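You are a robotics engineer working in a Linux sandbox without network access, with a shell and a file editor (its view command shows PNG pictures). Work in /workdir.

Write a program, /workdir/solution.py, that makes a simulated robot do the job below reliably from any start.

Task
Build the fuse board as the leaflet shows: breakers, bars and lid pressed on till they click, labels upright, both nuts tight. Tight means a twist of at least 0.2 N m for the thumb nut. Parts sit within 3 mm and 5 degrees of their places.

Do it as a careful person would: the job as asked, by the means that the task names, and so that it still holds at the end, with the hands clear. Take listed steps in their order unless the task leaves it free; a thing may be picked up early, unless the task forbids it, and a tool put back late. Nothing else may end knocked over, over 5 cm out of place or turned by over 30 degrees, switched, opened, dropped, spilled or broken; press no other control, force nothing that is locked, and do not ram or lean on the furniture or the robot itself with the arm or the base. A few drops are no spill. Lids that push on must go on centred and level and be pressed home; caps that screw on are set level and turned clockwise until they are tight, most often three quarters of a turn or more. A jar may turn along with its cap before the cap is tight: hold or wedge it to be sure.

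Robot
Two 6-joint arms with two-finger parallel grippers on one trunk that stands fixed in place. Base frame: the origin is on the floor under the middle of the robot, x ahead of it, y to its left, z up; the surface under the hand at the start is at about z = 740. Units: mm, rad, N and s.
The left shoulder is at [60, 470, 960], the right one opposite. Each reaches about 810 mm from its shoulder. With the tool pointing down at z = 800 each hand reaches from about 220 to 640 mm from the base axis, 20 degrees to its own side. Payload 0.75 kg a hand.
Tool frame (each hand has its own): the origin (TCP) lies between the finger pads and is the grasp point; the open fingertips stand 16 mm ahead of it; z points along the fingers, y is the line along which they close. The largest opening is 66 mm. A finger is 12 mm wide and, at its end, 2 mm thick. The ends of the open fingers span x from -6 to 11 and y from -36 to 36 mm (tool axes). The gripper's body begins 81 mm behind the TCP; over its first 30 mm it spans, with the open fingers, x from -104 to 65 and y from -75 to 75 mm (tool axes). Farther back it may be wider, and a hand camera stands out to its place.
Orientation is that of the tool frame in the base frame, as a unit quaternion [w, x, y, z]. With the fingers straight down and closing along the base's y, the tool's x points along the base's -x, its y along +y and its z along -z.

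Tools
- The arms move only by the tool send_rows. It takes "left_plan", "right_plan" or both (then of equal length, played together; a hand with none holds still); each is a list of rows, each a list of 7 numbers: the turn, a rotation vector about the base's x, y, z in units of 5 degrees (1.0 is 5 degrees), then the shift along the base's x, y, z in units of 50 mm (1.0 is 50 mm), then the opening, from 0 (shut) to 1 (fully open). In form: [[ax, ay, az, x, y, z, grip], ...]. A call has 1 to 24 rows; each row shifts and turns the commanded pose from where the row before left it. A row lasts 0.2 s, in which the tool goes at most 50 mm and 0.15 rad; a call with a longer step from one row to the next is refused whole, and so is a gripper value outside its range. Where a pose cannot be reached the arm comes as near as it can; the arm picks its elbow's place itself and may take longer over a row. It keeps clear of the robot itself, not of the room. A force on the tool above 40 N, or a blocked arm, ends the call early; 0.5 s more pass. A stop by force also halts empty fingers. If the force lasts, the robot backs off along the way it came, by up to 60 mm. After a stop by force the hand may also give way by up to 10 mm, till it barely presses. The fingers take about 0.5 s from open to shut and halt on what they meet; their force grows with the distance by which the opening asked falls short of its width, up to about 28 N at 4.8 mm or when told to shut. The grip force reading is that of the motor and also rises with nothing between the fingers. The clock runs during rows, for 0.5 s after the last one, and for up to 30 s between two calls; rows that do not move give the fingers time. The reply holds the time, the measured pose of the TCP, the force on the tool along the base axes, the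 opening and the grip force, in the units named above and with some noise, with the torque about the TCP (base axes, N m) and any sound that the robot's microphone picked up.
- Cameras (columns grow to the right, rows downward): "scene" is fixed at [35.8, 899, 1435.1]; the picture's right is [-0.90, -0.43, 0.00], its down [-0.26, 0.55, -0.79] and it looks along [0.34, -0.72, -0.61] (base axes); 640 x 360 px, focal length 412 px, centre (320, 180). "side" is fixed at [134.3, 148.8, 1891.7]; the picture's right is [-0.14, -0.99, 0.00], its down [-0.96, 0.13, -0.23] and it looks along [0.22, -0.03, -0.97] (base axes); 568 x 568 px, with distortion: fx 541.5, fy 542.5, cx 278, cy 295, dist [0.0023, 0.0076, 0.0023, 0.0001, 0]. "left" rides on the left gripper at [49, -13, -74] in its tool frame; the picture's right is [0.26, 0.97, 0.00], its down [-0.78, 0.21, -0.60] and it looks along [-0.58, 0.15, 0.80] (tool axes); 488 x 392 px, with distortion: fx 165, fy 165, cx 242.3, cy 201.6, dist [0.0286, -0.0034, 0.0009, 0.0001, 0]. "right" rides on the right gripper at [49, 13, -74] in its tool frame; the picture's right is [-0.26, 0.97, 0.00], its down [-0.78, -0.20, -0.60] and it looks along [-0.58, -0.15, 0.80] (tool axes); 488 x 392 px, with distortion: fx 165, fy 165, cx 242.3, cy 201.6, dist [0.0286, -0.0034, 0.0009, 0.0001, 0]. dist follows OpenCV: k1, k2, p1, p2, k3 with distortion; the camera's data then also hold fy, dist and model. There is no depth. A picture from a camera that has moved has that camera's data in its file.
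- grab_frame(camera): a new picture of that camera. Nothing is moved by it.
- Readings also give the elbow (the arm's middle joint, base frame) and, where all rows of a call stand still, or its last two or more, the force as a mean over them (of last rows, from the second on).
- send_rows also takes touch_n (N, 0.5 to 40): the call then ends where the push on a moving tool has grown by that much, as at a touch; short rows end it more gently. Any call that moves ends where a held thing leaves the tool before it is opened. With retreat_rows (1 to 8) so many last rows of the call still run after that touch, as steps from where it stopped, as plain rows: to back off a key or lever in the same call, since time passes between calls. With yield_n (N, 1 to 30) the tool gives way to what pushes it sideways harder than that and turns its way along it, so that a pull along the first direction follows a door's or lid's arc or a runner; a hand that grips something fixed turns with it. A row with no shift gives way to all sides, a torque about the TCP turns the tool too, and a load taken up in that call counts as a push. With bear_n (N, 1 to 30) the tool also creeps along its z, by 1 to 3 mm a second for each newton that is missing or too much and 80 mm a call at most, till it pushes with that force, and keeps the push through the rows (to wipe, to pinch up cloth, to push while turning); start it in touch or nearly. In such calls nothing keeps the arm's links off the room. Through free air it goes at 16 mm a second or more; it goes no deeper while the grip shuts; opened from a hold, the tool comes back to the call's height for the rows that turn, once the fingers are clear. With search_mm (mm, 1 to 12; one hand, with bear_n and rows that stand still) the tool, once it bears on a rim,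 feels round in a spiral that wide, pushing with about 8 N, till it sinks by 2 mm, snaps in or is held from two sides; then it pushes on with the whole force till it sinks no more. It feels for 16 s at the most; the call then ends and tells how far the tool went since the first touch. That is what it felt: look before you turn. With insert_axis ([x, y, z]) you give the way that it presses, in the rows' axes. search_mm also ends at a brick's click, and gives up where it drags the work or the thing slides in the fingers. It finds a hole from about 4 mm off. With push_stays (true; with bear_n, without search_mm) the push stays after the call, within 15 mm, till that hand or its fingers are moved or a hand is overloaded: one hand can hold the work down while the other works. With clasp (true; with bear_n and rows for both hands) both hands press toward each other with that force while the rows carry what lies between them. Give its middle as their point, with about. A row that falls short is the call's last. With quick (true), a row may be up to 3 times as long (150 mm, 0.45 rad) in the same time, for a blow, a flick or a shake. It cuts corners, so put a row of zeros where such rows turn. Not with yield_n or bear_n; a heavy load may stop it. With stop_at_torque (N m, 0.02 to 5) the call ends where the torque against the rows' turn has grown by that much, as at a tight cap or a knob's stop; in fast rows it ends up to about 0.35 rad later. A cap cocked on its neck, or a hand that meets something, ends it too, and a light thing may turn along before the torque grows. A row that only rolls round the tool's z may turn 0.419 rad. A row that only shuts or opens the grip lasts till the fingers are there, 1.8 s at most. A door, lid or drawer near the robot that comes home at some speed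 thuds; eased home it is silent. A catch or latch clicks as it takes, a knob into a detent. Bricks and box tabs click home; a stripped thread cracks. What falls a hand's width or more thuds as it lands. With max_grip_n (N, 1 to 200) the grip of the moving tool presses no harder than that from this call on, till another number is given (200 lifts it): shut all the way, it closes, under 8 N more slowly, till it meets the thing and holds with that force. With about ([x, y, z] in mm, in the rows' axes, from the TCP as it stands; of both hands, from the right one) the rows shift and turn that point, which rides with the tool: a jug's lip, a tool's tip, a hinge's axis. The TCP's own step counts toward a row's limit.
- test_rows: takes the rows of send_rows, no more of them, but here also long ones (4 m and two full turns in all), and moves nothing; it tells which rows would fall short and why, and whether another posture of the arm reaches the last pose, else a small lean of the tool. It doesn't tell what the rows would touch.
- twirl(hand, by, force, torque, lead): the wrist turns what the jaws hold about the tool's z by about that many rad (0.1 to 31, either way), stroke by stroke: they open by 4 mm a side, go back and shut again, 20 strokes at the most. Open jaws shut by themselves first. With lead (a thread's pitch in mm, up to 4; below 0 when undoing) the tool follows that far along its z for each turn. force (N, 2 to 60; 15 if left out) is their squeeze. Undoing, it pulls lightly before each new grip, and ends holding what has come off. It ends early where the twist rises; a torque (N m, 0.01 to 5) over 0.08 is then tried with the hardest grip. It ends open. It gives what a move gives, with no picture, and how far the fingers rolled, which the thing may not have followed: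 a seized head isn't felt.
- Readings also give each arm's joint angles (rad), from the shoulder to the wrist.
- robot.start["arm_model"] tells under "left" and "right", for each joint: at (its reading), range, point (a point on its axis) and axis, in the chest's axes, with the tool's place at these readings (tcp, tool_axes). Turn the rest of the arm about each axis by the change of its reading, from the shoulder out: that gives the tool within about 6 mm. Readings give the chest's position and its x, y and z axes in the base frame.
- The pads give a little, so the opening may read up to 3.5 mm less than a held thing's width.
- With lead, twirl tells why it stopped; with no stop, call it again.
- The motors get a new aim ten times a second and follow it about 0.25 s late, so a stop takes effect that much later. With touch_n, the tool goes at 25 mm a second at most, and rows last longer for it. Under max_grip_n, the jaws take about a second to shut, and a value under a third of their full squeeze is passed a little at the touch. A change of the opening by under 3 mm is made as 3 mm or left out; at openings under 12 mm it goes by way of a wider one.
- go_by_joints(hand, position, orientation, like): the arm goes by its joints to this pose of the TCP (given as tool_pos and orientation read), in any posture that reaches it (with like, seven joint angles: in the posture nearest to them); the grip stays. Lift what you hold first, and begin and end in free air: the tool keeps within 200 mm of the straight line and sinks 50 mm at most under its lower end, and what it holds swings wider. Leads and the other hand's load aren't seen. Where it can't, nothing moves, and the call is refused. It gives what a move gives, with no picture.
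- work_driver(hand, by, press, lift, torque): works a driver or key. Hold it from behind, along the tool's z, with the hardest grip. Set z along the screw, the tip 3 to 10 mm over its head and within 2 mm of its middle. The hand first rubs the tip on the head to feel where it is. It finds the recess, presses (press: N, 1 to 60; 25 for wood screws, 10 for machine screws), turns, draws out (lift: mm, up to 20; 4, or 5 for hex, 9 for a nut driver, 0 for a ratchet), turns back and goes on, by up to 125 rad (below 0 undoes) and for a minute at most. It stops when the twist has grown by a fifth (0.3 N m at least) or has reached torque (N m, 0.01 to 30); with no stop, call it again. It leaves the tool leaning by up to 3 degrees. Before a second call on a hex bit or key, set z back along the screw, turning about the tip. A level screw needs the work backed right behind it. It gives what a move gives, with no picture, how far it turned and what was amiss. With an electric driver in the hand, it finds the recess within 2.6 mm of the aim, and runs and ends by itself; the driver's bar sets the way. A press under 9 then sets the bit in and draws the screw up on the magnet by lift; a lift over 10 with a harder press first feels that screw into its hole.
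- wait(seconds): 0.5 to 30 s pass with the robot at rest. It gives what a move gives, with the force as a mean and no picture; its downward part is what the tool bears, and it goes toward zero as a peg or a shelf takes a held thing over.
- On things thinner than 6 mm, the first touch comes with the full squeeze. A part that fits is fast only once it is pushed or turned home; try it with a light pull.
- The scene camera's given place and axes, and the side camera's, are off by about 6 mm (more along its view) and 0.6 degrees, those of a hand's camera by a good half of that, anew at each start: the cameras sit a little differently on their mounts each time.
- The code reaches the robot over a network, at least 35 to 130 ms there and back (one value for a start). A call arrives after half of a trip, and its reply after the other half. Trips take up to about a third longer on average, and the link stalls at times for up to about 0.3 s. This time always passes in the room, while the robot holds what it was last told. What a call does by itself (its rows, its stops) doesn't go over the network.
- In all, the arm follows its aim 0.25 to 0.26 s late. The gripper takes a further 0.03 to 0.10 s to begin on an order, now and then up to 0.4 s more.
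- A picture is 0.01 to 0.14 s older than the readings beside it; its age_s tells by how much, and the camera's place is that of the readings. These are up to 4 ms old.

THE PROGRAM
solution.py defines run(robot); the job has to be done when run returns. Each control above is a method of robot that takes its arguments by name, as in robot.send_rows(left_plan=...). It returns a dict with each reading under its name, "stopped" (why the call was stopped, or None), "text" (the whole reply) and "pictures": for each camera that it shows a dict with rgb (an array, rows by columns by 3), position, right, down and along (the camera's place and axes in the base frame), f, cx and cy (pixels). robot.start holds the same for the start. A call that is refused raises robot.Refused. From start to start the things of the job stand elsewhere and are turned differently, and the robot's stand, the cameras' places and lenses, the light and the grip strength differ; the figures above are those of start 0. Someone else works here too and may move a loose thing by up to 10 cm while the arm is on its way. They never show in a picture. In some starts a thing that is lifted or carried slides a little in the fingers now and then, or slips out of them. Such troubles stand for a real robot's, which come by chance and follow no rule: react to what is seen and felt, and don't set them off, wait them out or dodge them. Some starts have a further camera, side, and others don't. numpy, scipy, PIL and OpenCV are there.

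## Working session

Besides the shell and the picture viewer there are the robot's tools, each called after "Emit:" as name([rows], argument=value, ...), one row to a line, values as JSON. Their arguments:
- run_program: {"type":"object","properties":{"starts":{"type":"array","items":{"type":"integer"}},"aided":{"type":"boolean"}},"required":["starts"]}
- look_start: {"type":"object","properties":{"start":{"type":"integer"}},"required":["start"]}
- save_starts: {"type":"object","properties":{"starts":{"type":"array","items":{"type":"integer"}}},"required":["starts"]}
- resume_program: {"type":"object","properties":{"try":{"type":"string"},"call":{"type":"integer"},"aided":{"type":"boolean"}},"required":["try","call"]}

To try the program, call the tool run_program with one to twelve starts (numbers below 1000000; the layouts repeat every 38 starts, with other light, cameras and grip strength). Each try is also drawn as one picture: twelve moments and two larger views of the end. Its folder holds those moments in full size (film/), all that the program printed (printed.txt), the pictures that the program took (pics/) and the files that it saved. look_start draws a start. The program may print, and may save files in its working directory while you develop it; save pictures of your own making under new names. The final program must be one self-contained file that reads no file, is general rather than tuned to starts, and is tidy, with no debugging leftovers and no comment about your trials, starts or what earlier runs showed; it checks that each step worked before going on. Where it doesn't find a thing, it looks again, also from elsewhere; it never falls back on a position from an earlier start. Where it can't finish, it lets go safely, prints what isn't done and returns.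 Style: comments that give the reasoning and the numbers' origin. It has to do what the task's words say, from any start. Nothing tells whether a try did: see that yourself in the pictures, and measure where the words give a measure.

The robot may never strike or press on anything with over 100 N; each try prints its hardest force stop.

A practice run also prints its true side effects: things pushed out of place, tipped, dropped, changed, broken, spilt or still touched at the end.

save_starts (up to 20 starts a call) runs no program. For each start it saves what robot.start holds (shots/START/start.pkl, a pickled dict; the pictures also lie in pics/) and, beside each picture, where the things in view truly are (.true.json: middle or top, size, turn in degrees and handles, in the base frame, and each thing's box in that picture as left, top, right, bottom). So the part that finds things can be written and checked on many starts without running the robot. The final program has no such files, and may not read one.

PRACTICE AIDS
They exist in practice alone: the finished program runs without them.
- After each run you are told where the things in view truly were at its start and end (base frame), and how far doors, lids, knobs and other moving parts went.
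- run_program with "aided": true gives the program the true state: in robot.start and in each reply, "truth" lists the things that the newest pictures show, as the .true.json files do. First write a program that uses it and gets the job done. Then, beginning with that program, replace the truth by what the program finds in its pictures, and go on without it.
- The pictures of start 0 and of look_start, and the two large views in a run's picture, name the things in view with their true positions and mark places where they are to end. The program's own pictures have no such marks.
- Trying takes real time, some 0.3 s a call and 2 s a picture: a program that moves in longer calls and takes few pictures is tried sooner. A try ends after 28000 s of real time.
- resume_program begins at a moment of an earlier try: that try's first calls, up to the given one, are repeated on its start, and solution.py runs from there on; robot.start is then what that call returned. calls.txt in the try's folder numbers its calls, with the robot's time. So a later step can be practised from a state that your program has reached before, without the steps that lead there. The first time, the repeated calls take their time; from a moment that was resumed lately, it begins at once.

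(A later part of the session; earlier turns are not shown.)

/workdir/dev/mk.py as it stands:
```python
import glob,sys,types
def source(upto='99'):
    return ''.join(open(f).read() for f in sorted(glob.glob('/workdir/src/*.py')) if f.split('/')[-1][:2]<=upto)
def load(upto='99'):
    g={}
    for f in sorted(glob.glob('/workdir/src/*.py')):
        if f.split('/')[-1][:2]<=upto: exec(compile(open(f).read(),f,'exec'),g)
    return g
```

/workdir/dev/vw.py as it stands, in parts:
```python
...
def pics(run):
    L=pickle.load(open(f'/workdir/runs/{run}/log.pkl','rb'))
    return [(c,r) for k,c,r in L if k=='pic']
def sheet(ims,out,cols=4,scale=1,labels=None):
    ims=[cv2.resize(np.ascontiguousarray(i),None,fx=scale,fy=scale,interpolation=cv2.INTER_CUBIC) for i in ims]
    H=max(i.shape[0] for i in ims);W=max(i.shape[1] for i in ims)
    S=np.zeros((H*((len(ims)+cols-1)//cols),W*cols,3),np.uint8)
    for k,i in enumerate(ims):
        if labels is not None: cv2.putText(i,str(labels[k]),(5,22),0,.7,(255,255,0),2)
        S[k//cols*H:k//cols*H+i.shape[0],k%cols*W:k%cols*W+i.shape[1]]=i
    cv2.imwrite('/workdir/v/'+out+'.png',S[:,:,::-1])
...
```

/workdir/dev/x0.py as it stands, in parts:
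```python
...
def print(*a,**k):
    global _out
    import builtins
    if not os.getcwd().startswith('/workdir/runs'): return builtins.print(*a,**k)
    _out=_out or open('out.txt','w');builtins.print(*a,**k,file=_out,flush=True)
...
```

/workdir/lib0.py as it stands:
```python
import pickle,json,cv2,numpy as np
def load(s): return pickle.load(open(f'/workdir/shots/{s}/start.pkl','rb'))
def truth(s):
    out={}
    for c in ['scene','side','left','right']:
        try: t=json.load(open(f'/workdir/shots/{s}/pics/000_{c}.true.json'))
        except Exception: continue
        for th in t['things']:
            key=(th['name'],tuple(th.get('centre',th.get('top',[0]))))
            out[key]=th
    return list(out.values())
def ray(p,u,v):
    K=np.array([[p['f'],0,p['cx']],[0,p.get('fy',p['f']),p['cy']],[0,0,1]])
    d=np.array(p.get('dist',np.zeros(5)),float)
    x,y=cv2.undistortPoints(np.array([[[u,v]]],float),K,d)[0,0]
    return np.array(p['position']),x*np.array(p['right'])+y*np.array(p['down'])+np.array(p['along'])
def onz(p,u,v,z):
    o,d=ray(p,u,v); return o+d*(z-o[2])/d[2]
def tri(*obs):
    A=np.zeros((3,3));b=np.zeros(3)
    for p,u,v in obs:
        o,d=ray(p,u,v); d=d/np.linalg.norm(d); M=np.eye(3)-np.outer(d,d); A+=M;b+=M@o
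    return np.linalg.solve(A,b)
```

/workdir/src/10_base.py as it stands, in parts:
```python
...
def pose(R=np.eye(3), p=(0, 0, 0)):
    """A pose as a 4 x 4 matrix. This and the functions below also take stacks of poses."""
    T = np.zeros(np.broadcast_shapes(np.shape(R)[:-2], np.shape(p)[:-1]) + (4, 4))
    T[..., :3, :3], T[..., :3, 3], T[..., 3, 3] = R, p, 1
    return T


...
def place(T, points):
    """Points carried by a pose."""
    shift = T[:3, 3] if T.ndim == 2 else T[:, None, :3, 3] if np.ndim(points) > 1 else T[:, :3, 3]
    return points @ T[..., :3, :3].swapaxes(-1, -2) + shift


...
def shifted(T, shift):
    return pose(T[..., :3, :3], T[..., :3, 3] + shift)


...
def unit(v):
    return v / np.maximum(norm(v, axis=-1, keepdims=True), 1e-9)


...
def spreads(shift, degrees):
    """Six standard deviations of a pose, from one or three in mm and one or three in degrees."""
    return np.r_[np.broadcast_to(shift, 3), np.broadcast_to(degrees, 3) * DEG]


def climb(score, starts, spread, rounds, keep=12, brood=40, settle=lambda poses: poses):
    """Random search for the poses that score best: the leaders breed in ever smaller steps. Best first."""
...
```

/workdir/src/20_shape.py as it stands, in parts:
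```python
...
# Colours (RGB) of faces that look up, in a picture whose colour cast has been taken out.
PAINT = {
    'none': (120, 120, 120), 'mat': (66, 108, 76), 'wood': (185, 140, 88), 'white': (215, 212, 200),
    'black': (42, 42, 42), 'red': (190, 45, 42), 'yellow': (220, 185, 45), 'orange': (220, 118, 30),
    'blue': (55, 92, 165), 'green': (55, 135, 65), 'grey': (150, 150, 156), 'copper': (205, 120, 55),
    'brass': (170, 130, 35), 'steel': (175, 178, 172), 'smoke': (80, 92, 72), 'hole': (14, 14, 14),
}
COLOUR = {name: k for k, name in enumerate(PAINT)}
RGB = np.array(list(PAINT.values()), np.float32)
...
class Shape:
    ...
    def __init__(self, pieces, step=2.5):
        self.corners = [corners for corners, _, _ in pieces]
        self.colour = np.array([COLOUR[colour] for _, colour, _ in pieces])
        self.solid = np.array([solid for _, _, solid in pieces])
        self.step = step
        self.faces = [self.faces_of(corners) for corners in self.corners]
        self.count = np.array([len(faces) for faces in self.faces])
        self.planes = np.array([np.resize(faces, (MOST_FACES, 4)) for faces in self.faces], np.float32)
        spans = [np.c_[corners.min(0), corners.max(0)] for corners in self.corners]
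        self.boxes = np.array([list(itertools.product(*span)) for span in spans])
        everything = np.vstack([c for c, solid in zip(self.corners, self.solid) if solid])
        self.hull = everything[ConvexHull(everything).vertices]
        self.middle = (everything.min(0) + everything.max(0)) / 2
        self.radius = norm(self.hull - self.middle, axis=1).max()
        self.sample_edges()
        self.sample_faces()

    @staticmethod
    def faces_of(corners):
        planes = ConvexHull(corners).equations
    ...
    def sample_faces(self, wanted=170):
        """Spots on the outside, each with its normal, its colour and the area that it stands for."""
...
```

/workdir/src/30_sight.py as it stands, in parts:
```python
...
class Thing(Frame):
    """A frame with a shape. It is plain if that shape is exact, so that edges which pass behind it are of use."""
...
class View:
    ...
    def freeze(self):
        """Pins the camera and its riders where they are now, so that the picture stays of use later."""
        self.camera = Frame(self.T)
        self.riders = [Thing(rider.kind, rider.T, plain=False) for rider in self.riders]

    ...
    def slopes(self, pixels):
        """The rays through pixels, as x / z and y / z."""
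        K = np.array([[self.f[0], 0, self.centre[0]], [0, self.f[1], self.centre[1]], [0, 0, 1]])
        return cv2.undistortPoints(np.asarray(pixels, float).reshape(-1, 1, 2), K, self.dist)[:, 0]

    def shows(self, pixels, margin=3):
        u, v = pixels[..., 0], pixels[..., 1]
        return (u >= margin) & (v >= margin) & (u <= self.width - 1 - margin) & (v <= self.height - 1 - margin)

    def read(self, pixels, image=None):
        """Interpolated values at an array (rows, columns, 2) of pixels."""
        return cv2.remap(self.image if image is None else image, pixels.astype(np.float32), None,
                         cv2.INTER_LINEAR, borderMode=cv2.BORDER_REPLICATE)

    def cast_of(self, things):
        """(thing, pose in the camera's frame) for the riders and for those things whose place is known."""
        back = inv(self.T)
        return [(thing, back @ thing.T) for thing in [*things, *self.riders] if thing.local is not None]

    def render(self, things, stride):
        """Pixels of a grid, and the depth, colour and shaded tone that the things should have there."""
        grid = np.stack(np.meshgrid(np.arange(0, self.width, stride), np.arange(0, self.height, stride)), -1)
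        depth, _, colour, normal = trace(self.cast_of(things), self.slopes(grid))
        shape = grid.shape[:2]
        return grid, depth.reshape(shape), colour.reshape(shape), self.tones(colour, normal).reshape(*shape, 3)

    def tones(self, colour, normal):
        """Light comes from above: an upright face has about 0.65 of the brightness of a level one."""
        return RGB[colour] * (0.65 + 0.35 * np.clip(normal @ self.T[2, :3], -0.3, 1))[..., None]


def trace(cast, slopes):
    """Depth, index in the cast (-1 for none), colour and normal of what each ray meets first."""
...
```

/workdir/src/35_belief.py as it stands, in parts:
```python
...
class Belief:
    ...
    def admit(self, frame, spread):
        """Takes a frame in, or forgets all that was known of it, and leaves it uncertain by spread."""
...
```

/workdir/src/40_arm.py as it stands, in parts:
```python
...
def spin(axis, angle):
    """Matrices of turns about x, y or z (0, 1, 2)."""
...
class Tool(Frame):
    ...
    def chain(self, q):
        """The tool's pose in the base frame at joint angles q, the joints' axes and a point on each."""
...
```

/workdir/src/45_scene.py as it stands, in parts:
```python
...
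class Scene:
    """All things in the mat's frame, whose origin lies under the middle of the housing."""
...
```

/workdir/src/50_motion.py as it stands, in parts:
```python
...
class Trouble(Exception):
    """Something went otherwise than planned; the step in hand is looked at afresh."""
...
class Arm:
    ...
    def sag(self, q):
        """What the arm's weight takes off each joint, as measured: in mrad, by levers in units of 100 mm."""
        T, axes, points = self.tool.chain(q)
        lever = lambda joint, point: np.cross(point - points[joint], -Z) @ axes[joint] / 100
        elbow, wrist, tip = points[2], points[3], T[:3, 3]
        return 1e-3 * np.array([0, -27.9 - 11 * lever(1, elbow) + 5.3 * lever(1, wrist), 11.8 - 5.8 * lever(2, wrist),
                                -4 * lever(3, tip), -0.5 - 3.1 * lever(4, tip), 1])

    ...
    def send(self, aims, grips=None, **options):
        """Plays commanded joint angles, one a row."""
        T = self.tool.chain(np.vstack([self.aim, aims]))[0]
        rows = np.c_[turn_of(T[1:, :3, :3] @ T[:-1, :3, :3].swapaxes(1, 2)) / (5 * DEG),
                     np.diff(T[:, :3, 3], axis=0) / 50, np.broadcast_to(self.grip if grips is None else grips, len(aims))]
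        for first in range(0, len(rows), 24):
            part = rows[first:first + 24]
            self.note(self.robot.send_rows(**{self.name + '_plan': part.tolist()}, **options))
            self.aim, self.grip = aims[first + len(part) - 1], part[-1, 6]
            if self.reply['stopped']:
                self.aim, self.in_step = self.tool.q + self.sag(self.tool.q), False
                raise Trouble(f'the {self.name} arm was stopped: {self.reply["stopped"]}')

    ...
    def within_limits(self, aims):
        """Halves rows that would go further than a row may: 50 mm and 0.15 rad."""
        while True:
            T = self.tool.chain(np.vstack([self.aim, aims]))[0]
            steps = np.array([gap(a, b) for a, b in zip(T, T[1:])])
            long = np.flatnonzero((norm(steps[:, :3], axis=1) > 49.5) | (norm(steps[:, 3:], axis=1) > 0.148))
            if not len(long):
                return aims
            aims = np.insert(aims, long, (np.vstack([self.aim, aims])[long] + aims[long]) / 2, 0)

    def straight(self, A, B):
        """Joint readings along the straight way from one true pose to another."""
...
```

View /workdir/start0/pics/000_scene.png

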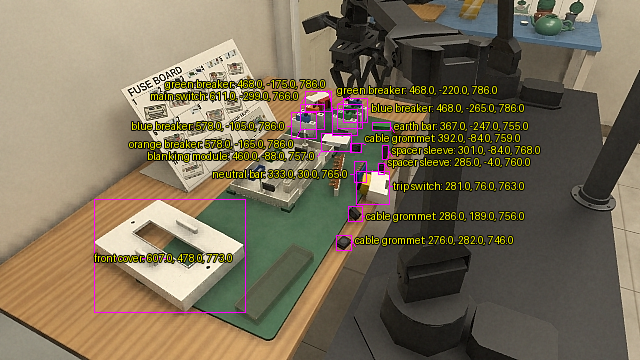

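```bash
cd /workdir; cat runs/006_start0/solution.py; cat runs/006_start0/printed.txt | head -40; python -c "
import lib0,collections
c=collections.Counter()
for s in range(38):
    for t in lib0.truth(s): c[t['name']]+=1
print(c)
"; cd dev; python -c "
import vw
P=vw.pics('006_start3')
print([(c,list(r['pictures'])) for c,r in P])
vw.sheet([r['pictures'][c]['rgb'] for c,r in P if c in('left','right')],'a',3,1)
"
```

```text
import sys,os;sys.path.insert(0,'/workdir/dev');sys.path.insert(0,'/workdir')
from k0 import *;import lib0
def run(robot):
    d=Dev(robot);s=int(os.getcwd().split('start')[-1]);t0=time.time()
    o=[t for t in lib0.truth(s%38) if t['name']=='orange breaker'][0]['centre'];hx,hy=o[0]-48,o[1]+265
    def V(h,p,*o,g=None):
        p=np.array(p,float)
        while ik(h,T_(ori(*o),p+(8,0,0))) is None: p[:2]+=(SH(h)-p)[:2]*.02
        if d.move(h,p,ori(*o),g=g,step=45,hold=1) is not None: d.grab(h)
    d.move('right',[300,-450,1030],ori(0),step=45)
    for x,y in((-70,60),(-200,70),(-200,330),(0,330)): V('left',[hx+x,hy+y,930],0)
    d.move('left',[300,450,1030],ori(0),step=45);d.grab('scene')
    if 'side' in robot.start['pictures']: d.grab('side')
    for x,y in((0,-400),(-200,-400),(-200,-180),(-40,-200)): V('right',[hx+x,hy+y,930],0)
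    if s==0:
        for g in(.75,.5,.25,0): V('right',[640,-250,1060],0,60,g=g)
        d.move('right',[400,-130,1000],ori(0),g=1)
        for g in(.75,.5,.25,0): V('left',[640,250,1060],0,60,g=g)
        V('left',[400,40,1030],-90,30,g=1)
        for y in(45,90,-45,-90):
            d.move('right',[400,-130,1000],ori(y));d.grab('left')
        for p,o in(([400,-250,950],(0,)),([401,-250,950],(0,)),([401,-250,955],(0,)),([450,-300,920],(40,20))):
            q=Rot.from_matrix(ori(*o)).as_quat()[[3,0,1,2]];t=time.time()
            r=robot.go_by_joints(hand='right',position=p,orientation=list(q));print(time.time()-t,r['t'],r['right_tool_pos'],r['right_orientation'],r['text'][:150])
        print(r['text'])
    d.save();print('end',time.time()-t0,d.r['t'])
1.913503646850586 55.9 [398.3, -249.7, 935.6] [-0.016, 0.002, 1.0, -0.011] t: 55.9
left_tool_pos: [402.1, 41.8, 1028.3]
left_orientation: [0.174, 0.683, 0.683, -0.192]
left_contact_force: [-2.4, 2.0, 0.4]
left_wrist_torque: [
0.7038619518280029 56.7 [398.2, -249.8, 935.5] [-0.016, 0.002, 1.0, -0.011] t: 56.7
left_tool_pos: [402.1, 41.8, 1028.2]
left_orientation: [0.174, 0.683, 0.683, -0.192]
left_contact_force: [-2.0, 2.4, 1.4]
left_wrist_torque: [
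1.2047605514526367 57.5 [397.0, -250.7, 936.4] [-0.017, 0.002, 1.0, -0.012] t: 57.5
left_tool_pos: [402.0, 41.8, 1028.1]
left_orientation: [0.174, 0.683, 0.683, -0.192]
left_contact_force: [-1.4, 1.6, -0.4]
left_wrist_torque: 
1.5334908962249756 59.1 [447.4, -299.8, 905.0] [0.142, -0.338, 0.928, 0.06] t: 59.1
left_tool_pos: [402.1, 41.8, 1028.0]
left_orientation: [0.174, 0.683, 0.683, -0.192]
left_contact_force: [-2.2, 1.8, 0.0]
left_wrist_torque: [
t: 59.1
left_tool_pos: [402.1, 41.8, 1028.0]
left_orientation: [0.174, 0.683, 0.683, -0.192]
left_contact_force: [-2.2, 1.8, 0.0]
left_wrist_torque: [0.01, -0.03, 0.06]
left_opening: 66.0
left_grasp_force: 0.1
left_joint angles: [0.757, 0.424, 0.0, 1.173, 0.417, 1.215, -0.895]
left_elbow: [189.1, 347.9, 1209.1]
right_tool_pos: [447.4, -299.8, 905.0]
right_orientation: [0.142, -0.338, 0.928, 0.06]
right_contact_force: [10.2, 4.5, -1.2]
right_wrist_torque: [-0.18, 0.26, 0.06]
right_opening: 65.6
right_grasp_force: 0.0
right_joint angles: [0.36, 0.162, 0.0, 1.937, 0.168, 0.763, -0.445]
right_elbow: [160.0, -431.8, 1246.2]
chest position: [-0.1, 0.1, 960.0]
chest axes: [[1.0, 0.0, 0.0], [0.0, 1.0, 0.0], [0.0, 0.0, 1.0]]
end 84.31202673912048 53.6
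Counter({'cable grommet': 114, 'spacer sleeve': 76, 'blue breaker': 76, 'green breaker': 76, 'front cover': 38, 'neutral bar': 38, 'earth bar': 38, 'main switch': 38, 'trip switch': 38, 'orange breaker': 38, 'blanking module': 38})
[('left', ['left']), ('left', ['left']), ('left', ['left']), ('left', ['left']), ('scene', ['scene']), ('side', ['side']), ('right', ['right']), ('right', ['right']), ('right', ['right']), ('right', ['right'])]
```

View /workdir/v/a.png

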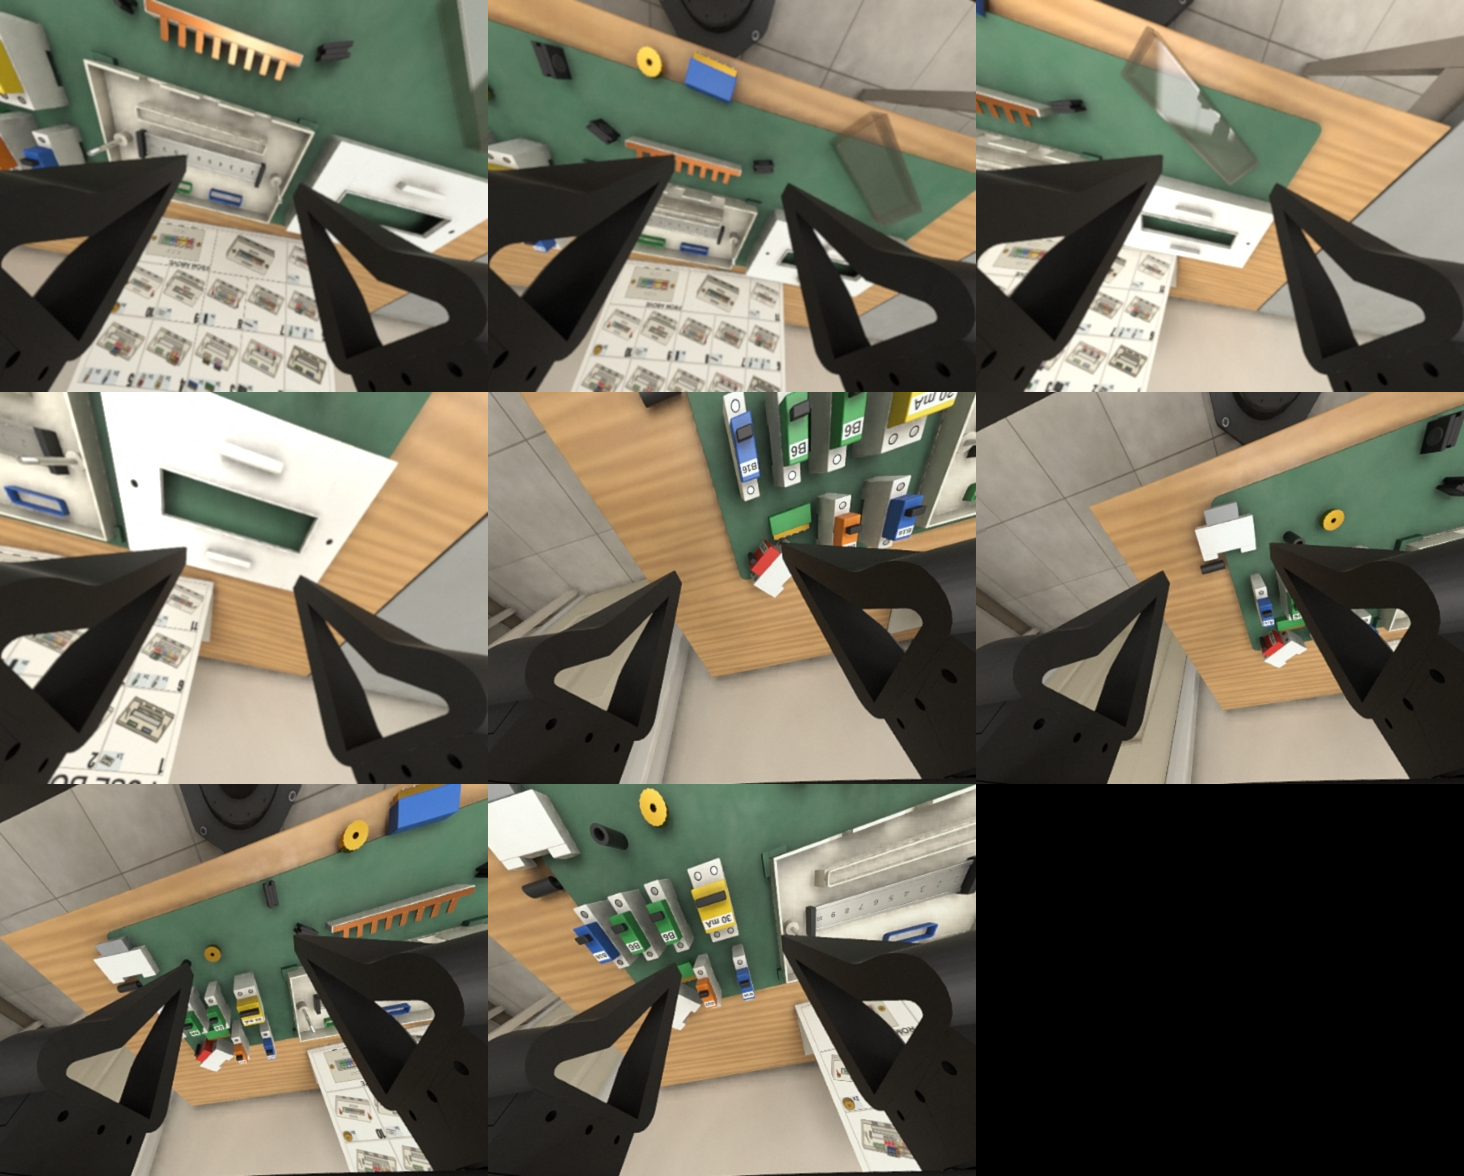

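```bash
cd /workdir; python - <<'E'
import re
def sub(f,a,b):
    s=open(f).read();assert a in s,(f,a);open(f,'w').write(s.replace(a,b))
sub('src/25_parts.py','FLOOR, WALL_TOP, SILL, BOSS_TOP, STUD_TOP = 3, 27, 7, 19, 72.3','FLOOR, WALL_TOP, SILL, BOSS_TOP, STUD_TOP = 4, 28, 8, 20, 73')
sub('src/25_parts.py','-85.3, 63.7, -50.4, 28','-85.3, 63.7, -50.4, 29')
sub('src/25_parts.py','(FLOOR, 10.6)','(FLOOR, 11.4)')
sub('src/25_parts.py','(TROUGH_FLOOR, 36.5)','(TROUGH_FLOOR, 37.3)')
sub('src/25_parts.py','(FLOOR, 20.4)','(FLOOR, 21.2)')
sub('src/25_parts.py','(FLOOR, 12), 2','(FLOOR, 12.8), 2')
sub('src/50_motion.py',"""        while True:
            T = self.tool.chain(np.vstack([self.aim, aims]))[0]""","""        for _ in range(5):
            T = self.tool.chain(np.vstack([self.aim, aims]))[0]""")
sub('src/50_motion.py',"""[long] + aims[long]) / 2, 0)
""","""[long] + aims[long]) / 2, 0)
        raise Trouble(f'the {self.name} arm has no smooth way there')
""")
sub('src/50_motion.py',"self.aim, self.in_step = self.tool.q + self.sag(self.tool.q), False","self.aim, self.in_step = self.tool.q, False")
E
cat > dev/sv.py <<'E'
"surveys -> registered frozen views"
import sys,pickle,time;sys.path[:0]=['/workdir/dev','/workdir']
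import mk,vw,lib0,ov;globals().update(mk.load())
np.set_printoptions(precision=1,suppress=True,linewidth=200)
RUNS=[0,1,2,3,5,7,8,9,14,15,16,37]
def survey(s):
    L=pickle.load(open(f'/workdir/runs/006_start{s}/log.pkl','rb'))
    S=Scene();st=lib0.load(s);V=[]
    for n in('left','right'): S.see(S.hands[n],st['pictures'][n])
    for c,r in [(c,r) for c,r in vw.pics(f'006_start{s}') if c in('left','right')][:8]:
        S.hands[c].opening=r[c+'_opening'];v=S.see(S.hands[c],r['pictures'][c]).view;v.freeze();V.append(v)
    return S,V
E
cat > dev/u1.py <<'E'
from sv import *
for s in RUNS:
    t=time.time();S,V=survey(s);out={}
    for v in V:
        grid,depth,colour,tones=v.render(S.things,4);px=v.read(grid,v.raw)*v.gain
        for c in('mat','wood','white','black'):
            m=cv2.erode((colour==COLOUR[c]).astype(np.uint8),np.ones((3,3)))>0
            if c=='white': m&=tones[...,0]>200
            out.setdefault(c,[]).append(px[m])
    print(s,'%.1fs'%(time.time()-t),*[(c,np.median(np.vstack(p),0).round()) for c,p in out.items()],V[3].gain*100,V[-1].gain*100,S.housing.T[:3,3])
E
cd dev; python u1.py
```

```text
0 1.7s ('mat', array([ 66., 106.,  76.], dtype=float32)) ('wood', array([151., 142.,  87.], dtype=float32)) ('white', array([147., 170., 139.], dtype=float32)) ('black', array([26., 29., 23.], dtype=float32)) [77.1 93.3 88.2] [103.2 127.  119.6] [ 0.5 -0.2 -0. ]
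1 3.7s ('mat', array([ 67., 108.,  77.], dtype=float32)) ('wood', array([144., 137.,  83.], dtype=float32)) ('white', array([156., 180., 146.], dtype=float32)) ('black', array([26., 29., 23.], dtype=float32)) [ 80.9 101.6  90.2] [ 86.  108.3  98.1] [1.  0.3 0.1]
2 1.7s ('mat', array([ 67., 107.,  76.], dtype=float32)) ('wood', array([151., 145.,  88.], dtype=float32)) ('white', array([156., 181., 149.], dtype=float32)) ('black', array([27., 30., 23.], dtype=float32)) [ 80.3 102.6  96.4] [ 90.7 116.8 110.2] [ 0.2 -0.2 -0. ]
3 1.7s ('mat', array([ 69., 111.,  79.], dtype=float32)) ('wood', array([154., 150.,  92.], dtype=float32)) ('white', array([148., 172., 141.], dtype=float32)) ('black', array([28., 32., 25.], dtype=float32)) [70.6 86.5 77.2] [78.1 95.9 86. ] [-0.1 -0.1 -0. ]
5 1.7s ('mat', array([ 66., 107.,  76.], dtype=float32)) ('wood', array([154., 149.,  91.], dtype=float32)) ('white', array([151., 177., 144.], dtype=float32)) ('black', array([27., 30., 24.], dtype=float32)) [ 85.7 110.4  98.5] [ 90.4 110.9  94.9] [ 0.4  0.1 -0. ]
7 1.6s ('mat', array([ 69., 110.,  79.], dtype=float32)) ('wood', array([150., 145.,  90.], dtype=float32)) ('white', array([152., 177., 146.], dtype=float32)) ('black', array([29., 32., 25.], dtype=float32)) [75.2 93.1 88.1] [62.5 82.1 78.6] [ 0.4 -0.6 -0.1]
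8 1.7s ('mat', array([ 65., 105.,  75.], dtype=float32)) ('wood', array([154., 145.,  89.], dtype=float32)) ('white', array([151., 175., 142.], dtype=float32)) ('black', array([27., 31., 25.], dtype=float32)) [ 97.1 111.2  93.4] [101.7 120.9 104.2] [ 0.8  1.  -0. ]
9 1.7s ('mat', array([ 66., 105.,  75.], dtype=float32)) ('wood', array([149., 144.,  88.], dtype=float32)) ('white', array([149., 174., 143.], dtype=float32)) ('black', array([27., 31., 24.], dtype=float32)) [ 80.2 101.6  93.7] [79.  95.5 86.9] [ 0.2 -0.  -0.1]
14 1.7s ('mat', array([ 66., 106.,  76.], dtype=float32)) ('wood', array([154., 145.,  88.], dtype=float32)) ('white', array([153., 175., 144.], dtype=float32)) ('black', array([28., 31., 24.], dtype=float32)) [ 89.6 107.2 102.4] [ 87.7 101.9  92.6] [ 0.7  1.  -0. ]
15 1.7s ('mat', array([ 65., 104.,  75.], dtype=float32)) ('wood', array([149., 143.,  87.], dtype=float32)) ('white', array([147., 171., 140.], dtype=float32)) ('black', array([26., 28., 22.], dtype=float32)) [ 80.3 103.9  93.5] [ 75.9 108.8 103.9] [ 0.1  0.2 -0. ]
16 1.6s ('mat', array([ 66., 106.,  75.], dtype=float32)) ('wood', array([148., 143.,  89.], dtype=float32)) ('white', array([135., 155., 127.], dtype=float32)) ('black', array([27., 31., 25.], dtype=float32)) [64.2 76.9 67.4] [76.7 93.6 82.3] [ 0.3  0.1 -0. ]
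37 1.6s ('mat', array([ 68., 108.,  77.], dtype=float32)) ('wood', array([148., 145.,  88.], dtype=float32)) ('white', array([155., 179., 146.], dtype=float32)) ('black', array([28., 30., 23.], dtype=float32)) [67.1 88.1 85.1] [66.3 92.6 91.2] [ 0.1 -0.2 -0. ]
```

```bash
cd /workdir; python - <<'E'
def sub(f,a,b):
    s=open(f).read();assert a in s,(f,a);open(f,'w').write(s.replace(a,b))
s=open('src/20_shape.py').read()
a=s.index("PAINT = {");b=s.index("COLOUR =")
s=s[:a]+"""PAINT = {
    'none': (120, 120, 120), 'mat': (77, 107, 93), 'wood': (175, 145, 108), 'white': (205, 205, 205),
    'black': (40, 40, 40), 'red': (180, 50, 52), 'yellow': (205, 180, 62), 'orange': (205, 118, 42),
    'blue': (62, 98, 185), 'green': (62, 135, 80), 'grey': (145, 148, 160), 'copper': (195, 120, 70),
    'brass': (175, 140, 50), 'steel': (170, 172, 172), 'smoke': (82, 92, 84), 'hole': (14, 14, 14),
}
"""+s[b:]
open('src/20_shape.py','w').write(s)
E
cat > dev/u2.py <<'E'
from sv import *
o=pickle.load(open('/workdir/dev/st3.pkl','rb'))[1];H=o[-1][1]
S,V=survey(0)
for i,(k,T,_,_) in enumerate(o[:-1]):
    t=Thing(k,inv(H)@T,S.bench);S.parts.append(t);S.belief.admit(t,spreads(1,1))
S.belief.fit(V,S.things,S.parts,3)
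out={}
for v in V:
    grid,depth,colour,tones=v.render(S.things,1);px=v.raw*v.gain
    for c in PAINT:
        m=cv2.erode((colour==COLOUR[c]).astype(np.uint8),np.ones((3,3)))>0
        out.setdefault(c,[]).append(np.c_[px[m],tones[m][:,1]/RGB[COLOUR[c],1]])
for c,p in out.items():
    p=np.vstack(p)
    if len(p)<5: continue
    up=p[:,3]>.93;print(c,len(p),'up',np.percentile(p[up,:3],[10,50,90],axis=0).round().astype(int).tolist() if up.any() else '','side',np.percentile(p[~up,:3],[10,50,90],axis=0).round().astype(int).tolist() if (~up).any() else '')
vw.sheet([np.clip(v.raw*v.gain,0,255).astype(np.uint8)[:260] for v in V],'a',3,1)
E
cd dev; python u2.py
```

```text
none 362237 up  side [[65, 64, 60], [148, 148, 146], [195, 198, 203]]
mat 238422 up [[57, 80, 69], [73, 104, 90], [81, 116, 101]] side 
wood 200368 up [[145, 119, 88], [171, 139, 103], [190, 164, 132]] side 
white 119919 up [[137, 139, 136], [198, 201, 207], [234, 245, 263]] side [[70, 76, 72], [106, 108, 104], [149, 151, 148]]
black 485593 up [[27, 26, 23], [33, 33, 31], [73, 73, 77]] side [[18, 18, 17], [30, 29, 28], [69, 77, 73]]
red 604 up [[173, 58, 54], [189, 63, 59], [194, 69, 65]] side [[65, 17, 11], [88, 29, 21], [116, 46, 42]]
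yellow 2796 up [[233, 214, 74], [250, 225, 82], [254, 230, 92]] side [[55, 49, 10], [89, 79, 16], [147, 130, 40]]
orange 1544 up [[69, 100, 45], [74, 108, 87], [212, 130, 93]] side [[72, 61, 16], [117, 78, 33], [158, 109, 89]]
blue 4363 up [[40, 72, 124], [58, 93, 166], [96, 133, 213]] side [[22, 43, 75], [31, 53, 92], [52, 73, 127]]
green 6668 up [[52, 116, 69], [75, 157, 96], [95, 172, 116]] side [[23, 58, 31], [31, 69, 39], [46, 97, 56]]
grey 2032 up [[132, 138, 148], [138, 145, 155], [158, 167, 181]] side [[34, 37, 36], [44, 49, 50], [71, 76, 79]]
copper 4271 up [[130, 80, 44], [172, 108, 65], [233, 197, 146]] side 
brass 1700 up [[113, 87, 25], [191, 165, 98], [275, 274, 172]] side [[37, 43, 3], [71, 64, 24], [141, 128, 83]]
steel 7378 up [[121, 122, 123], [155, 158, 161], [183, 188, 195]] side [[117, 118, 114], [125, 127, 124], [140, 143, 144]]
smoke 14986 up [[75, 85, 77], [79, 92, 82], [144, 155, 157]] side [[55, 77, 64], [62, 81, 69], [76, 93, 82]]
hole 226 up [[4, 4, 1], [12, 11, 10], [20, 20, 20]] side 
```

View /workdir/v/a.png

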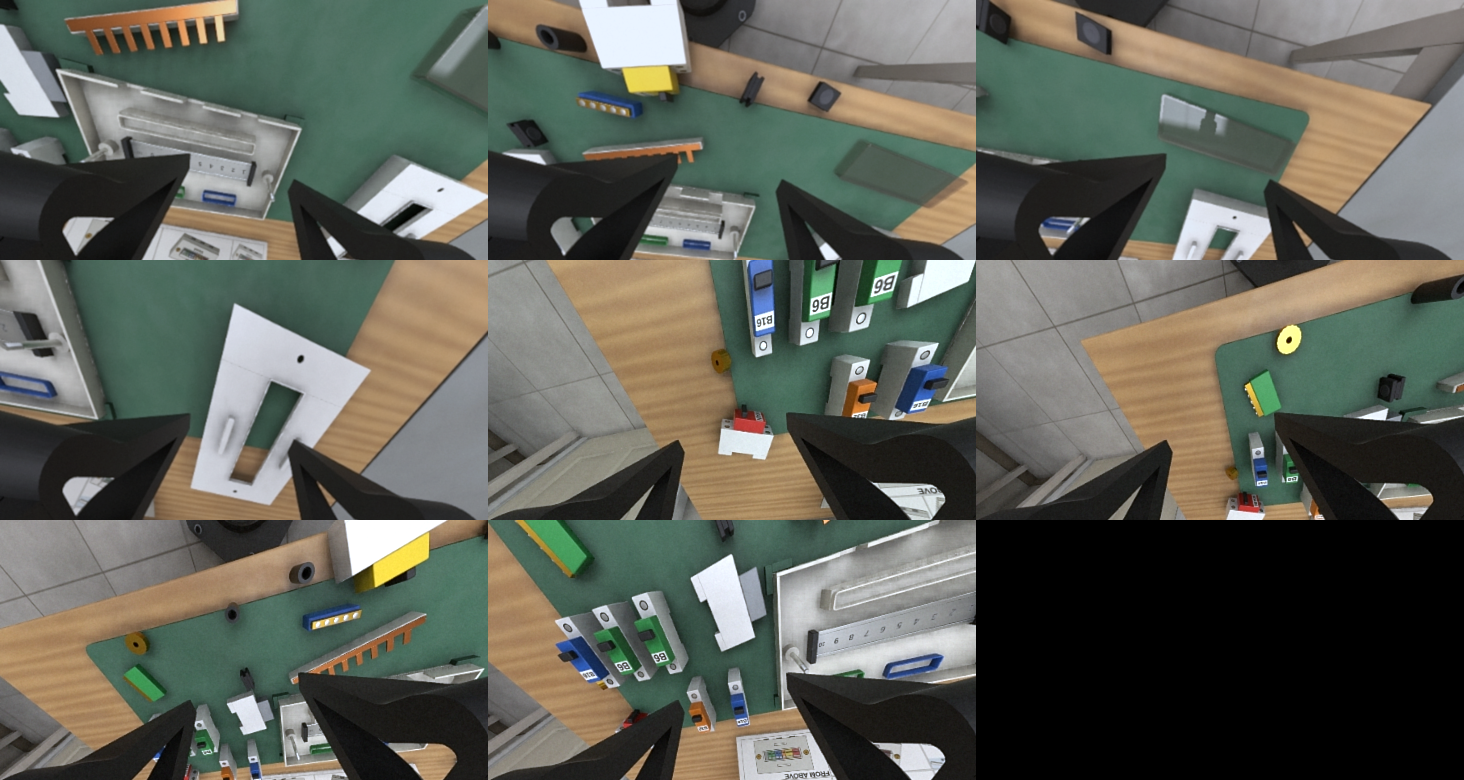

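```bash
cd /workdir; python - <<'E'
def sub(f,a,b):
    s=open(f).read();assert a in s,(f,a);open(f,'w').write(s.replace(a,b))
s=open('src/20_shape.py').read()
a=s.index("PAINT = {");b=s.index("COLOUR =")
s=s[:a]+"""PAINT = {
    'none': (120, 120, 120), 'mat': (77, 107, 93), 'wood': (175, 145, 108), 'white': (205, 206, 208),
    'black': (42, 42, 41), 'red': (188, 60, 55), 'yellow': (235, 210, 68), 'orange': (208, 124, 58),
    'blue': (68, 108, 190), 'green': (72, 155, 92), 'grey': (140, 147, 157), 'copper': (180, 115, 66),
    'brass': (170, 136, 42), 'steel': (160, 162, 165), 'smoke': (81, 94, 84), 'hole': (14, 14, 14),
}
"""+s[b:]
open('src/20_shape.py','w').write(s)
sub('src/30_sight.py','''an upright face has about 0.65 of the brightness of a level one."""
        return RGB[colour] * (0.65 + 0.35 *''','''an upright face has about 0.55 of the brightness of a level one."""
        return RGB[colour] * (0.55 + 0.45 *''')
E
cat > src/47_find.py <<'E'


# ---------------------------------------------------------------- finding the parts

# How far a paint's hue strays, as a share of its brightness. Metals mirror their surroundings.
STRAY = np.array([{'mat': .02, 'smoke': .03, 'wood': .04, 'white': .03, 'grey': .03, 'steel': .04, 'brass': .09,
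                   'copper': .09}.get(name, .06) for name in PAINT], np.float32)
# The least and most brightness of a face that looks up and of one that doesn't, as shares of its paint's.
SHADES = np.log([[{'brass': (.4, 1.7), 'copper': (.55, 1.5), 'mat': (.55, 1.2), 'smoke': (.8, 1.15),
                   'black': (.4, 1.7)}.get(name, (.68, 1.3)) for name in PAINT],
                 [{'brass': (.3, 1.3), 'smoke': (.65, 1.05), 'black': (.25, 1.2)}.get(name, (.3, .95))
                  for name in PAINT]]).astype(np.float32)
# The ways in which a part can rest on the flat, as turns from upright.
UPRIGHT, ON_SIDE, ON_BACK = [np.eye(3)], [rot(X * np.pi / 2), rot(X * -np.pi / 2)], [rot(X * np.pi)]
ON_END = [rot(Y * np.pi / 2), rot(Y * -np.pi / 2)]
RESTS = {'grommet': UPRIGHT + ON_END[:1] + ON_SIDE[:1] + ON_BACK, 'neutral': UPRIGHT + ON_END[:1],
         'earth': UPRIGHT + ON_END[:1], 'sleeve': UPRIGHT + ON_SIDE[:1], 'nut': UPRIGHT + ON_SIDE[:1],
         'comb': UPRIGHT + ON_END + [rot(Y * 37 * DEG)], 'cover': UPRIGHT, 'lid': UPRIGHT,
         **{kind: UPRIGHT + ON_SIDE for kind in MODULES}}
# The paint by which each kind is first picked out.
TELLTALE = {'grommet': 'black', 'neutral': 'blue', 'earth': 'green', 'sleeve': 'black', 'nut': 'brass',
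            'comb': 'copper', 'cover': 'white', 'lid': 'smoke', **{k: sort[1] for k, sort in MODULES.items()}}


def ground(points):
    """Height of the mat or the table under points."""
    x, y = points[..., 0], points[..., 1]
    return np.where((x > MAT[0][0]) & (x < MAT[0][1]) & (y > MAT[1][0]) & (y < MAT[1][1]), 0, MAT[2][0])


def settled(shape, poses):
    """Poses let down till the shape touches the ground."""
    points = place(poses, shape.skin)
    return shifted(poses, Z * (ground(points) - points[..., 2]).max(-1)[..., None])


class Evidence:
    """For every second pixel of a view: the log likelihood of each paint, on a face that looks up or not."""

    def __init__(self, view):
        self.view, self.layers = view, {}
        grid = np.stack(np.meshgrid(np.arange(0, view.width, 2), np.arange(0, view.height, 2)), -1)
        self.columns, self.slopes = grid.shape[1], view.slopes(grid)
        self.pixels = view.image[::2, ::2].reshape(-1, 3)
        self.burnt = (view.raw[::2, ::2].max(2) > 245).ravel()
        self.likely = np.stack([self.likelihood(paint, k) for k, paint in enumerate(RGB)], 1)
        # What lies beyond the known things may have any colour.
        self.likely[:, COLOUR['none']] = -1
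        self.bare = self.likely[:, COLOUR['smoke']].copy()
        # The lid lets half of the light through.
        self.over_wood = self.likelihood(RGB[COLOUR['smoke']] + (RGB[COLOUR['wood']] - RGB[COLOUR['mat']]) / 2,
                                         COLOUR['smoke'])

    def likelihood(self, paint, k):
        along, bright = self.pixels @ unit(paint), norm(self.pixels, axis=1)
        stray = (STRAY[k] + 0.1 * self.burnt).astype(np.float32)
        hue = (bright ** 2 - along ** 2) / (2.5 + stray * bright) ** 2
        shade = np.log((along + 1) / norm(paint))
        low, high = SHADES[:, k, :1], SHADES[:, k, 1:]
        beyond = (np.maximum(low - shade, 0) + np.maximum(shade - high, 0)) / 0.15
        # A paint that strays further claims each colour less. A few pixels fit nothing: glints, print, edges.
        return np.log(np.exp(-0.5 * (hue + beyond ** 2)) * (0.04 / stray) + 0.04)

    def explain(self, things):
        """Notes the depth of the known things and how well their paints fit, pixel by pixel."""
        count = len(self.slopes)
        self.depth, paint = np.full(count, np.inf, np.float32), np.zeros(count, int)
        for thing, T in self.view.cast_of(things):
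            if thing not in self.layers or np.abs(self.layers[thing][0] - T).max() > 0.002:
                depth, who, colour, normal = trace([(thing, T)], self.slopes)
                hit = np.flatnonzero(who == 0)
                aside = normal[hit] @ self.view.T[2, :3] < 0.7
                self.layers[thing] = T, hit, depth[hit], colour[hit] + len(RGB) * aside
            _, hit, depth, paints = self.layers[thing]
            nearer = depth < self.depth[hit]
            self.depth[hit[nearer]], paint[hit[nearer]] = depth[nearer], paints[nearer]
            if thing.kind == 'table':
                self.likely[:, COLOUR['smoke']] = np.where(paint == COLOUR['wood'], self.over_wood, self.bare)
        self.fits = self.likely.reshape(-1, count)[paint, np.arange(count)]

    def weigh(self, shape, poses):
        """How much better a shape at each pose explains the picture, and the area (px) that it shows there."""
        T = (inv(self.view.T) @ poses).astype(np.float32)
        gain, shown = np.zeros((2, len(T)))
        middle = place(T, shape.middle)
        reach = shape.radius * self.view.f[0] / np.maximum(middle[:, 2], 1)
        some = np.flatnonzero((middle[:, 2] > 10) & self.view.shows(self.view.pixels(middle), -1.5 * reach))
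        T, turns = T[some], T[some, :3, :3].swapaxes(1, 2)
        spots = shape.spots.astype(np.float32) @ turns + T[:, None, :3, 3]
        slant = -dot(shape.facing.astype(np.float32) @ turns, spots)
        which, spot = np.nonzero((slant > 0) & (spots[..., 2] > 10))
        spots, slant = spots[which, spot], slant[which, spot]
        pixels = self.view.pixels(spots)
        inside = self.view.shows(pixels, 1.5)
        u, v = (pixels / 2 + 0.5).astype(int).T * inside
        index = v * self.columns + u
        area = (shape.areas[spot] * slant * self.view.f[0] ** 2 / spots[:, 2] ** 3
                * (inside & (spots[:, 2] < self.depth[index] + 3)))
        aside = (poses[some, 2, :3] @ shape.facing.T)[which, spot] < 0.7
        better = self.likely[aside.astype(int), shape.tints[spot], index] - self.fits[index]
        # A close view tells more than a far one, but far less than its pixels would have it.
        worth = area * np.minimum(spots[:, 2] / 250, 1) ** 1.5
        gain[some], shown[some] = np.bincount(which, worth * better, len(T)), np.bincount(which, worth, len(T))
        return gain, shown

    def seeds(self, colour, count):
        """Rays through pixels that this paint fits better than the known things do."""
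        better = self.likely[:, COLOUR[colour]].max(0) - self.fits
        better = cv2.erode(better.reshape(-1, self.columns), np.ones((2, 2))).ravel()
        some = np.flatnonzero((better > 1) & np.isfinite(self.depth) & (self.depth > 100))
        some = dice.permutation(some)[:count]
        return np.c_[self.slopes[some], np.ones(len(some))] @ self.view.T[:3, :3].T


def weigh(evidence, shape, poses):
    return sum(np.array(e.weigh(shape, poses)) for e in evidence)


def trial_poses(evidence, kind, count):
    """Resting poses that put a spot of the kind's telltale paint on a pixel of that paint."""
    shape, poses = SHAPES[kind], []
    marks = shape.spots[shape.tints == COLOUR[TELLTALE[kind]]]
    for e in evidence:
        rays = e.seeds(TELLTALE[kind], count)
        rays = np.repeat(rays, min(count // max(len(rays), 1), 30), 0)
        if not len(rays):
            continue
        R = spin(2, dice.uniform(0, 7, len(rays))) @ dice.choice(RESTS[kind], len(rays))
        T = pose(R, Z * -(R @ shape.hull.T)[:, 2].min(1)[:, None])
        mark, eye = place(T, dice.choice(marks, len(rays))[:, None])[:, 0], e.view.T[:3, 3]
        poses.append(shifted(T, eye + rays * ((mark[:, 2] - eye[2]) / rays[:, 2])[:, None] - mark))
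    poses = np.vstack(poses + [np.zeros((0, 4, 4))])
    x, y, _ = place(poses, shape.middle).T
    return poses[(x > TABLE[0][0] - 10) & (x < 230) & (y > TABLE[1][0]) & (y < TABLE[1][1])]


def polish(evidence, kind, poses, reach=1.0):
    """The best resting pose near the given ones, and how much better it explains the pictures."""
    shape = SHAPES[kind]
    centre = pose(p=shape.middle)
    settle = lambda middles: settled(shape, middles @ inv(centre)) @ centre

    def score(middles):
        # A part tips only where the mat's edge makes it: of two poses that fit alike, the lower is the likelier.
        gain, shown = weigh(evidence, shape, middles @ inv(centre))
        askew = np.arccos(np.clip(middles[:, 2, :3] @ np.array(RESTS[kind])[:, 2].T, -1, 1)).min(1)
        return gain - shown * askew * np.where(np.ptp(ground(place(middles @ inv(centre), shape.hull)), axis=1), 0.1, 1)

    tip = min(8, 250 / shape.radius)
    middles, marks = climb(score, settle(poses @ centre), spreads((5, 5, 0), (0, 0, 14)) * reach, 3, 10, 16, settle)
    middles, marks = climb(score, middles[:30], spreads((2, 2, 0), (tip, tip, 5)), 4, 5, 24, settle)
    return middles[0] @ inv(centre), marks[0]


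def candidates(evidence, kind, wanted):
    """Up to so many poses, well apart, at which a part of this kind explains the pictures best."""
    shape, found = SHAPES[kind], []
    poses = settled(shape, trial_poses(evidence, kind, 600))
    poses = poses[np.argsort(-weigh(evidence, shape, poses)[0])]
    for _ in range(wanted):
        if not len(poses):
            break
        near = norm(place(poses - poses[0], shape.middle), axis=1) < max(0.7 * shape.radius, 20)
        # Each way of resting is tried by itself, or the first to fit well would crowd out a better one.
        rest = (poses[:, 2, :3] @ np.array(RESTS[kind])[:, 2].T).argmax(1)
        tries = [polish(evidence, kind, poses[near & (rest == k)][:40]) for k in np.unique(rest[near])]
        found.append(max(tries, key=lambda entry: entry[1]))
        poses = poses[~near]
    return found
E
python - <<'E'
def sub(f,a,b):
    s=open(f).read();assert a in s,(f,a);open(f,'w').write(s.replace(a,b))
sub('/workdir/src/20_shape.py',"""        self.sample_faces()

""","""        self.sample_faces()
        self.skin = np.vstack([self.hull, self.points[::max(1, len(self.points) // 90)]])

""")
E
cat > dev/u3.py <<'E'
from sv import *
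S,V=survey(int(sys.argv[1]))
t=time.time();E=[Evidence(v) for v in V];print(time.time()-t)
for e in E: e.explain(S.things)
print(time.time()-t)
for k in RESTS:
    t=time.time();c=candidates(E,k,4)
    print(k,'%.1fs'%(time.time()-t),*[(place(T,SHAPES[k].middle).round().astype(int).tolist(),int(np.arccos(T[2,2])/DEG),int(m),int(weigh(E,SHAPES[k],T[None])[1,0])) for T,m in c])
E
cd dev; python u3.py 0; python -c "
import sys;sys.path.insert(0,'..')
import lib0
for t in lib0.truth(0): print(t['name'],[round(a-b) for a,b in zip(t['centre'],(530,100,748))],t['tilt'],end='; ')"
```

```text
0.29584336280822754
0.8511121273040771
grommet 0.8s ([-241, 88, 7], 89, 2971, 1312) ([-139, -185, 11], 1, 3203, 1492) ([-253, 180, -1], 90, 2549, 1165) ([-51, -322, 6], 90, 1412, 1388)
neutral 0.6s ([-197, -71, 17], 1, 2155, 1494) ([-64, -357, 8], 87, 817, 2950) ([75, -165, 17], 0, 574, 1638) ([74, -213, 7], 90, 694, 1929)
earth 0.6s ([-160, -346, 7], 90, 7352, 3160) ([-163, -346, 7], 89, 7128, 2996) ([-60, -296, 7], 90, 2302, 2656) ([-72, -297, 8], 87, 1984, 2251)
sleeve 0.4s ([-245, 89, 9], 87, 2213, 928) ([-135, -183, 8], 90, 2072, 1480) ([-257, 179, 0], 90, 1495, 883) ([-242, -106, 9], 76, 1373, 941)
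nut 0.5s ([-227, -10, 8], 0, 1607, 872) ([-228, -9, 9], 4, 1607, 886) ([-221, -317, 11], 15, 993, 744) ([-137, -62, 13], 91, 859, 912)
comb 1.3s ([-140, -39, 13], 3, 12849, 5586) ([-247, -36, 13], 87, 9897, 5843) ([9, -205, 24], 93, 11131, 7534) ([24, -264, 19], 96, 7623, 5240)
cover 0.8s ([75, 375, 26], 1, 123848, 44449) ([211, -96, 32], 3, 78706, 30716) ([229, 38, 29], 4, 71245, 24257) ([70, -135, 33], 3, 57642, 51500)
lid 0.6s ([-172, 359, 12], 0, 16538, 12630) ([-7, -280, 13], 0, 8458, 15013) ([105, -211, 12], 0, 6832, 8472) ([-187, 408, 13], 1, 8408, 9653)
main 0.7s ([81, -391, 23], 98, 8998, 3881) ([97, -388, 21], 97, 6523, 3750) ([78, -407, 20], 95, 6903, 3747) ([65, -397, 42], 14, 3947, 3634)
trip 0.6s ([-249, -26, 17], 88, 15947, 6910) ([-246, -43, 19], 93, 9494, 6702) ([-61, -361, 39], 1, 4048, 6676) ([-243, -44, 19], 92, 8436, 7156)
orange 0.9s ([-249, -25, 11], 89, 12096, 6359) ([49, -265, 38], 1, 8589, 3927) ([186, -204, 11], 108, 4038, 2018) ([-139, -75, 38], 0, 3790, 4036)
blue 0.8s ([48, -208, 41], 5, 9622, 3858) ([-62, -363, 40], 3, 8408, 3871) ([-243, -31, 9], 90, 11034, 6682) ([187, -203, 9], 104, 3771, 1795)
green 0.9s ([-70, -203, 8], 90, 19095, 7930) ([-62, -275, 38], 1, 8197, 3269) ([-65, -318, 39], 1, 6666, 3174) ([-74, -282, 38], 1, 4060, 3028)
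blank 0.9s ([-72, -188, 10], 87, 27364, 8827) ([-38, 337, 10], 92, 15721, 5482) ([-15, 347, 9], 89, 14157, 5110) ([-26, 433, 24], 85, 14847, 5792)
cable grommet [-244, 89, 8] 22; cable grommet [-254, 182, -2] 90; cable grommet [-138, -184, 11] 0; spacer sleeve [-229, -184, 20] 0; spacer sleeve [-245, -104, 12] 0; front cover [77, 378, 25] 0; neutral bar [-197, -70, 17] 0; earth bar [-163, -347, 7] 90; main switch [81, -399, 18] 90; trip switch [-249, -24, 15] 79; orange breaker [48, -265, 38] 0; blue breaker [-62, -365, 38] 0; blue breaker [48, -205, 38] 0; green breaker [-62, -320, 38] 0; green breaker [-62, -275, 38] 0; blanking module [-70, -188, 9] 90; 
```

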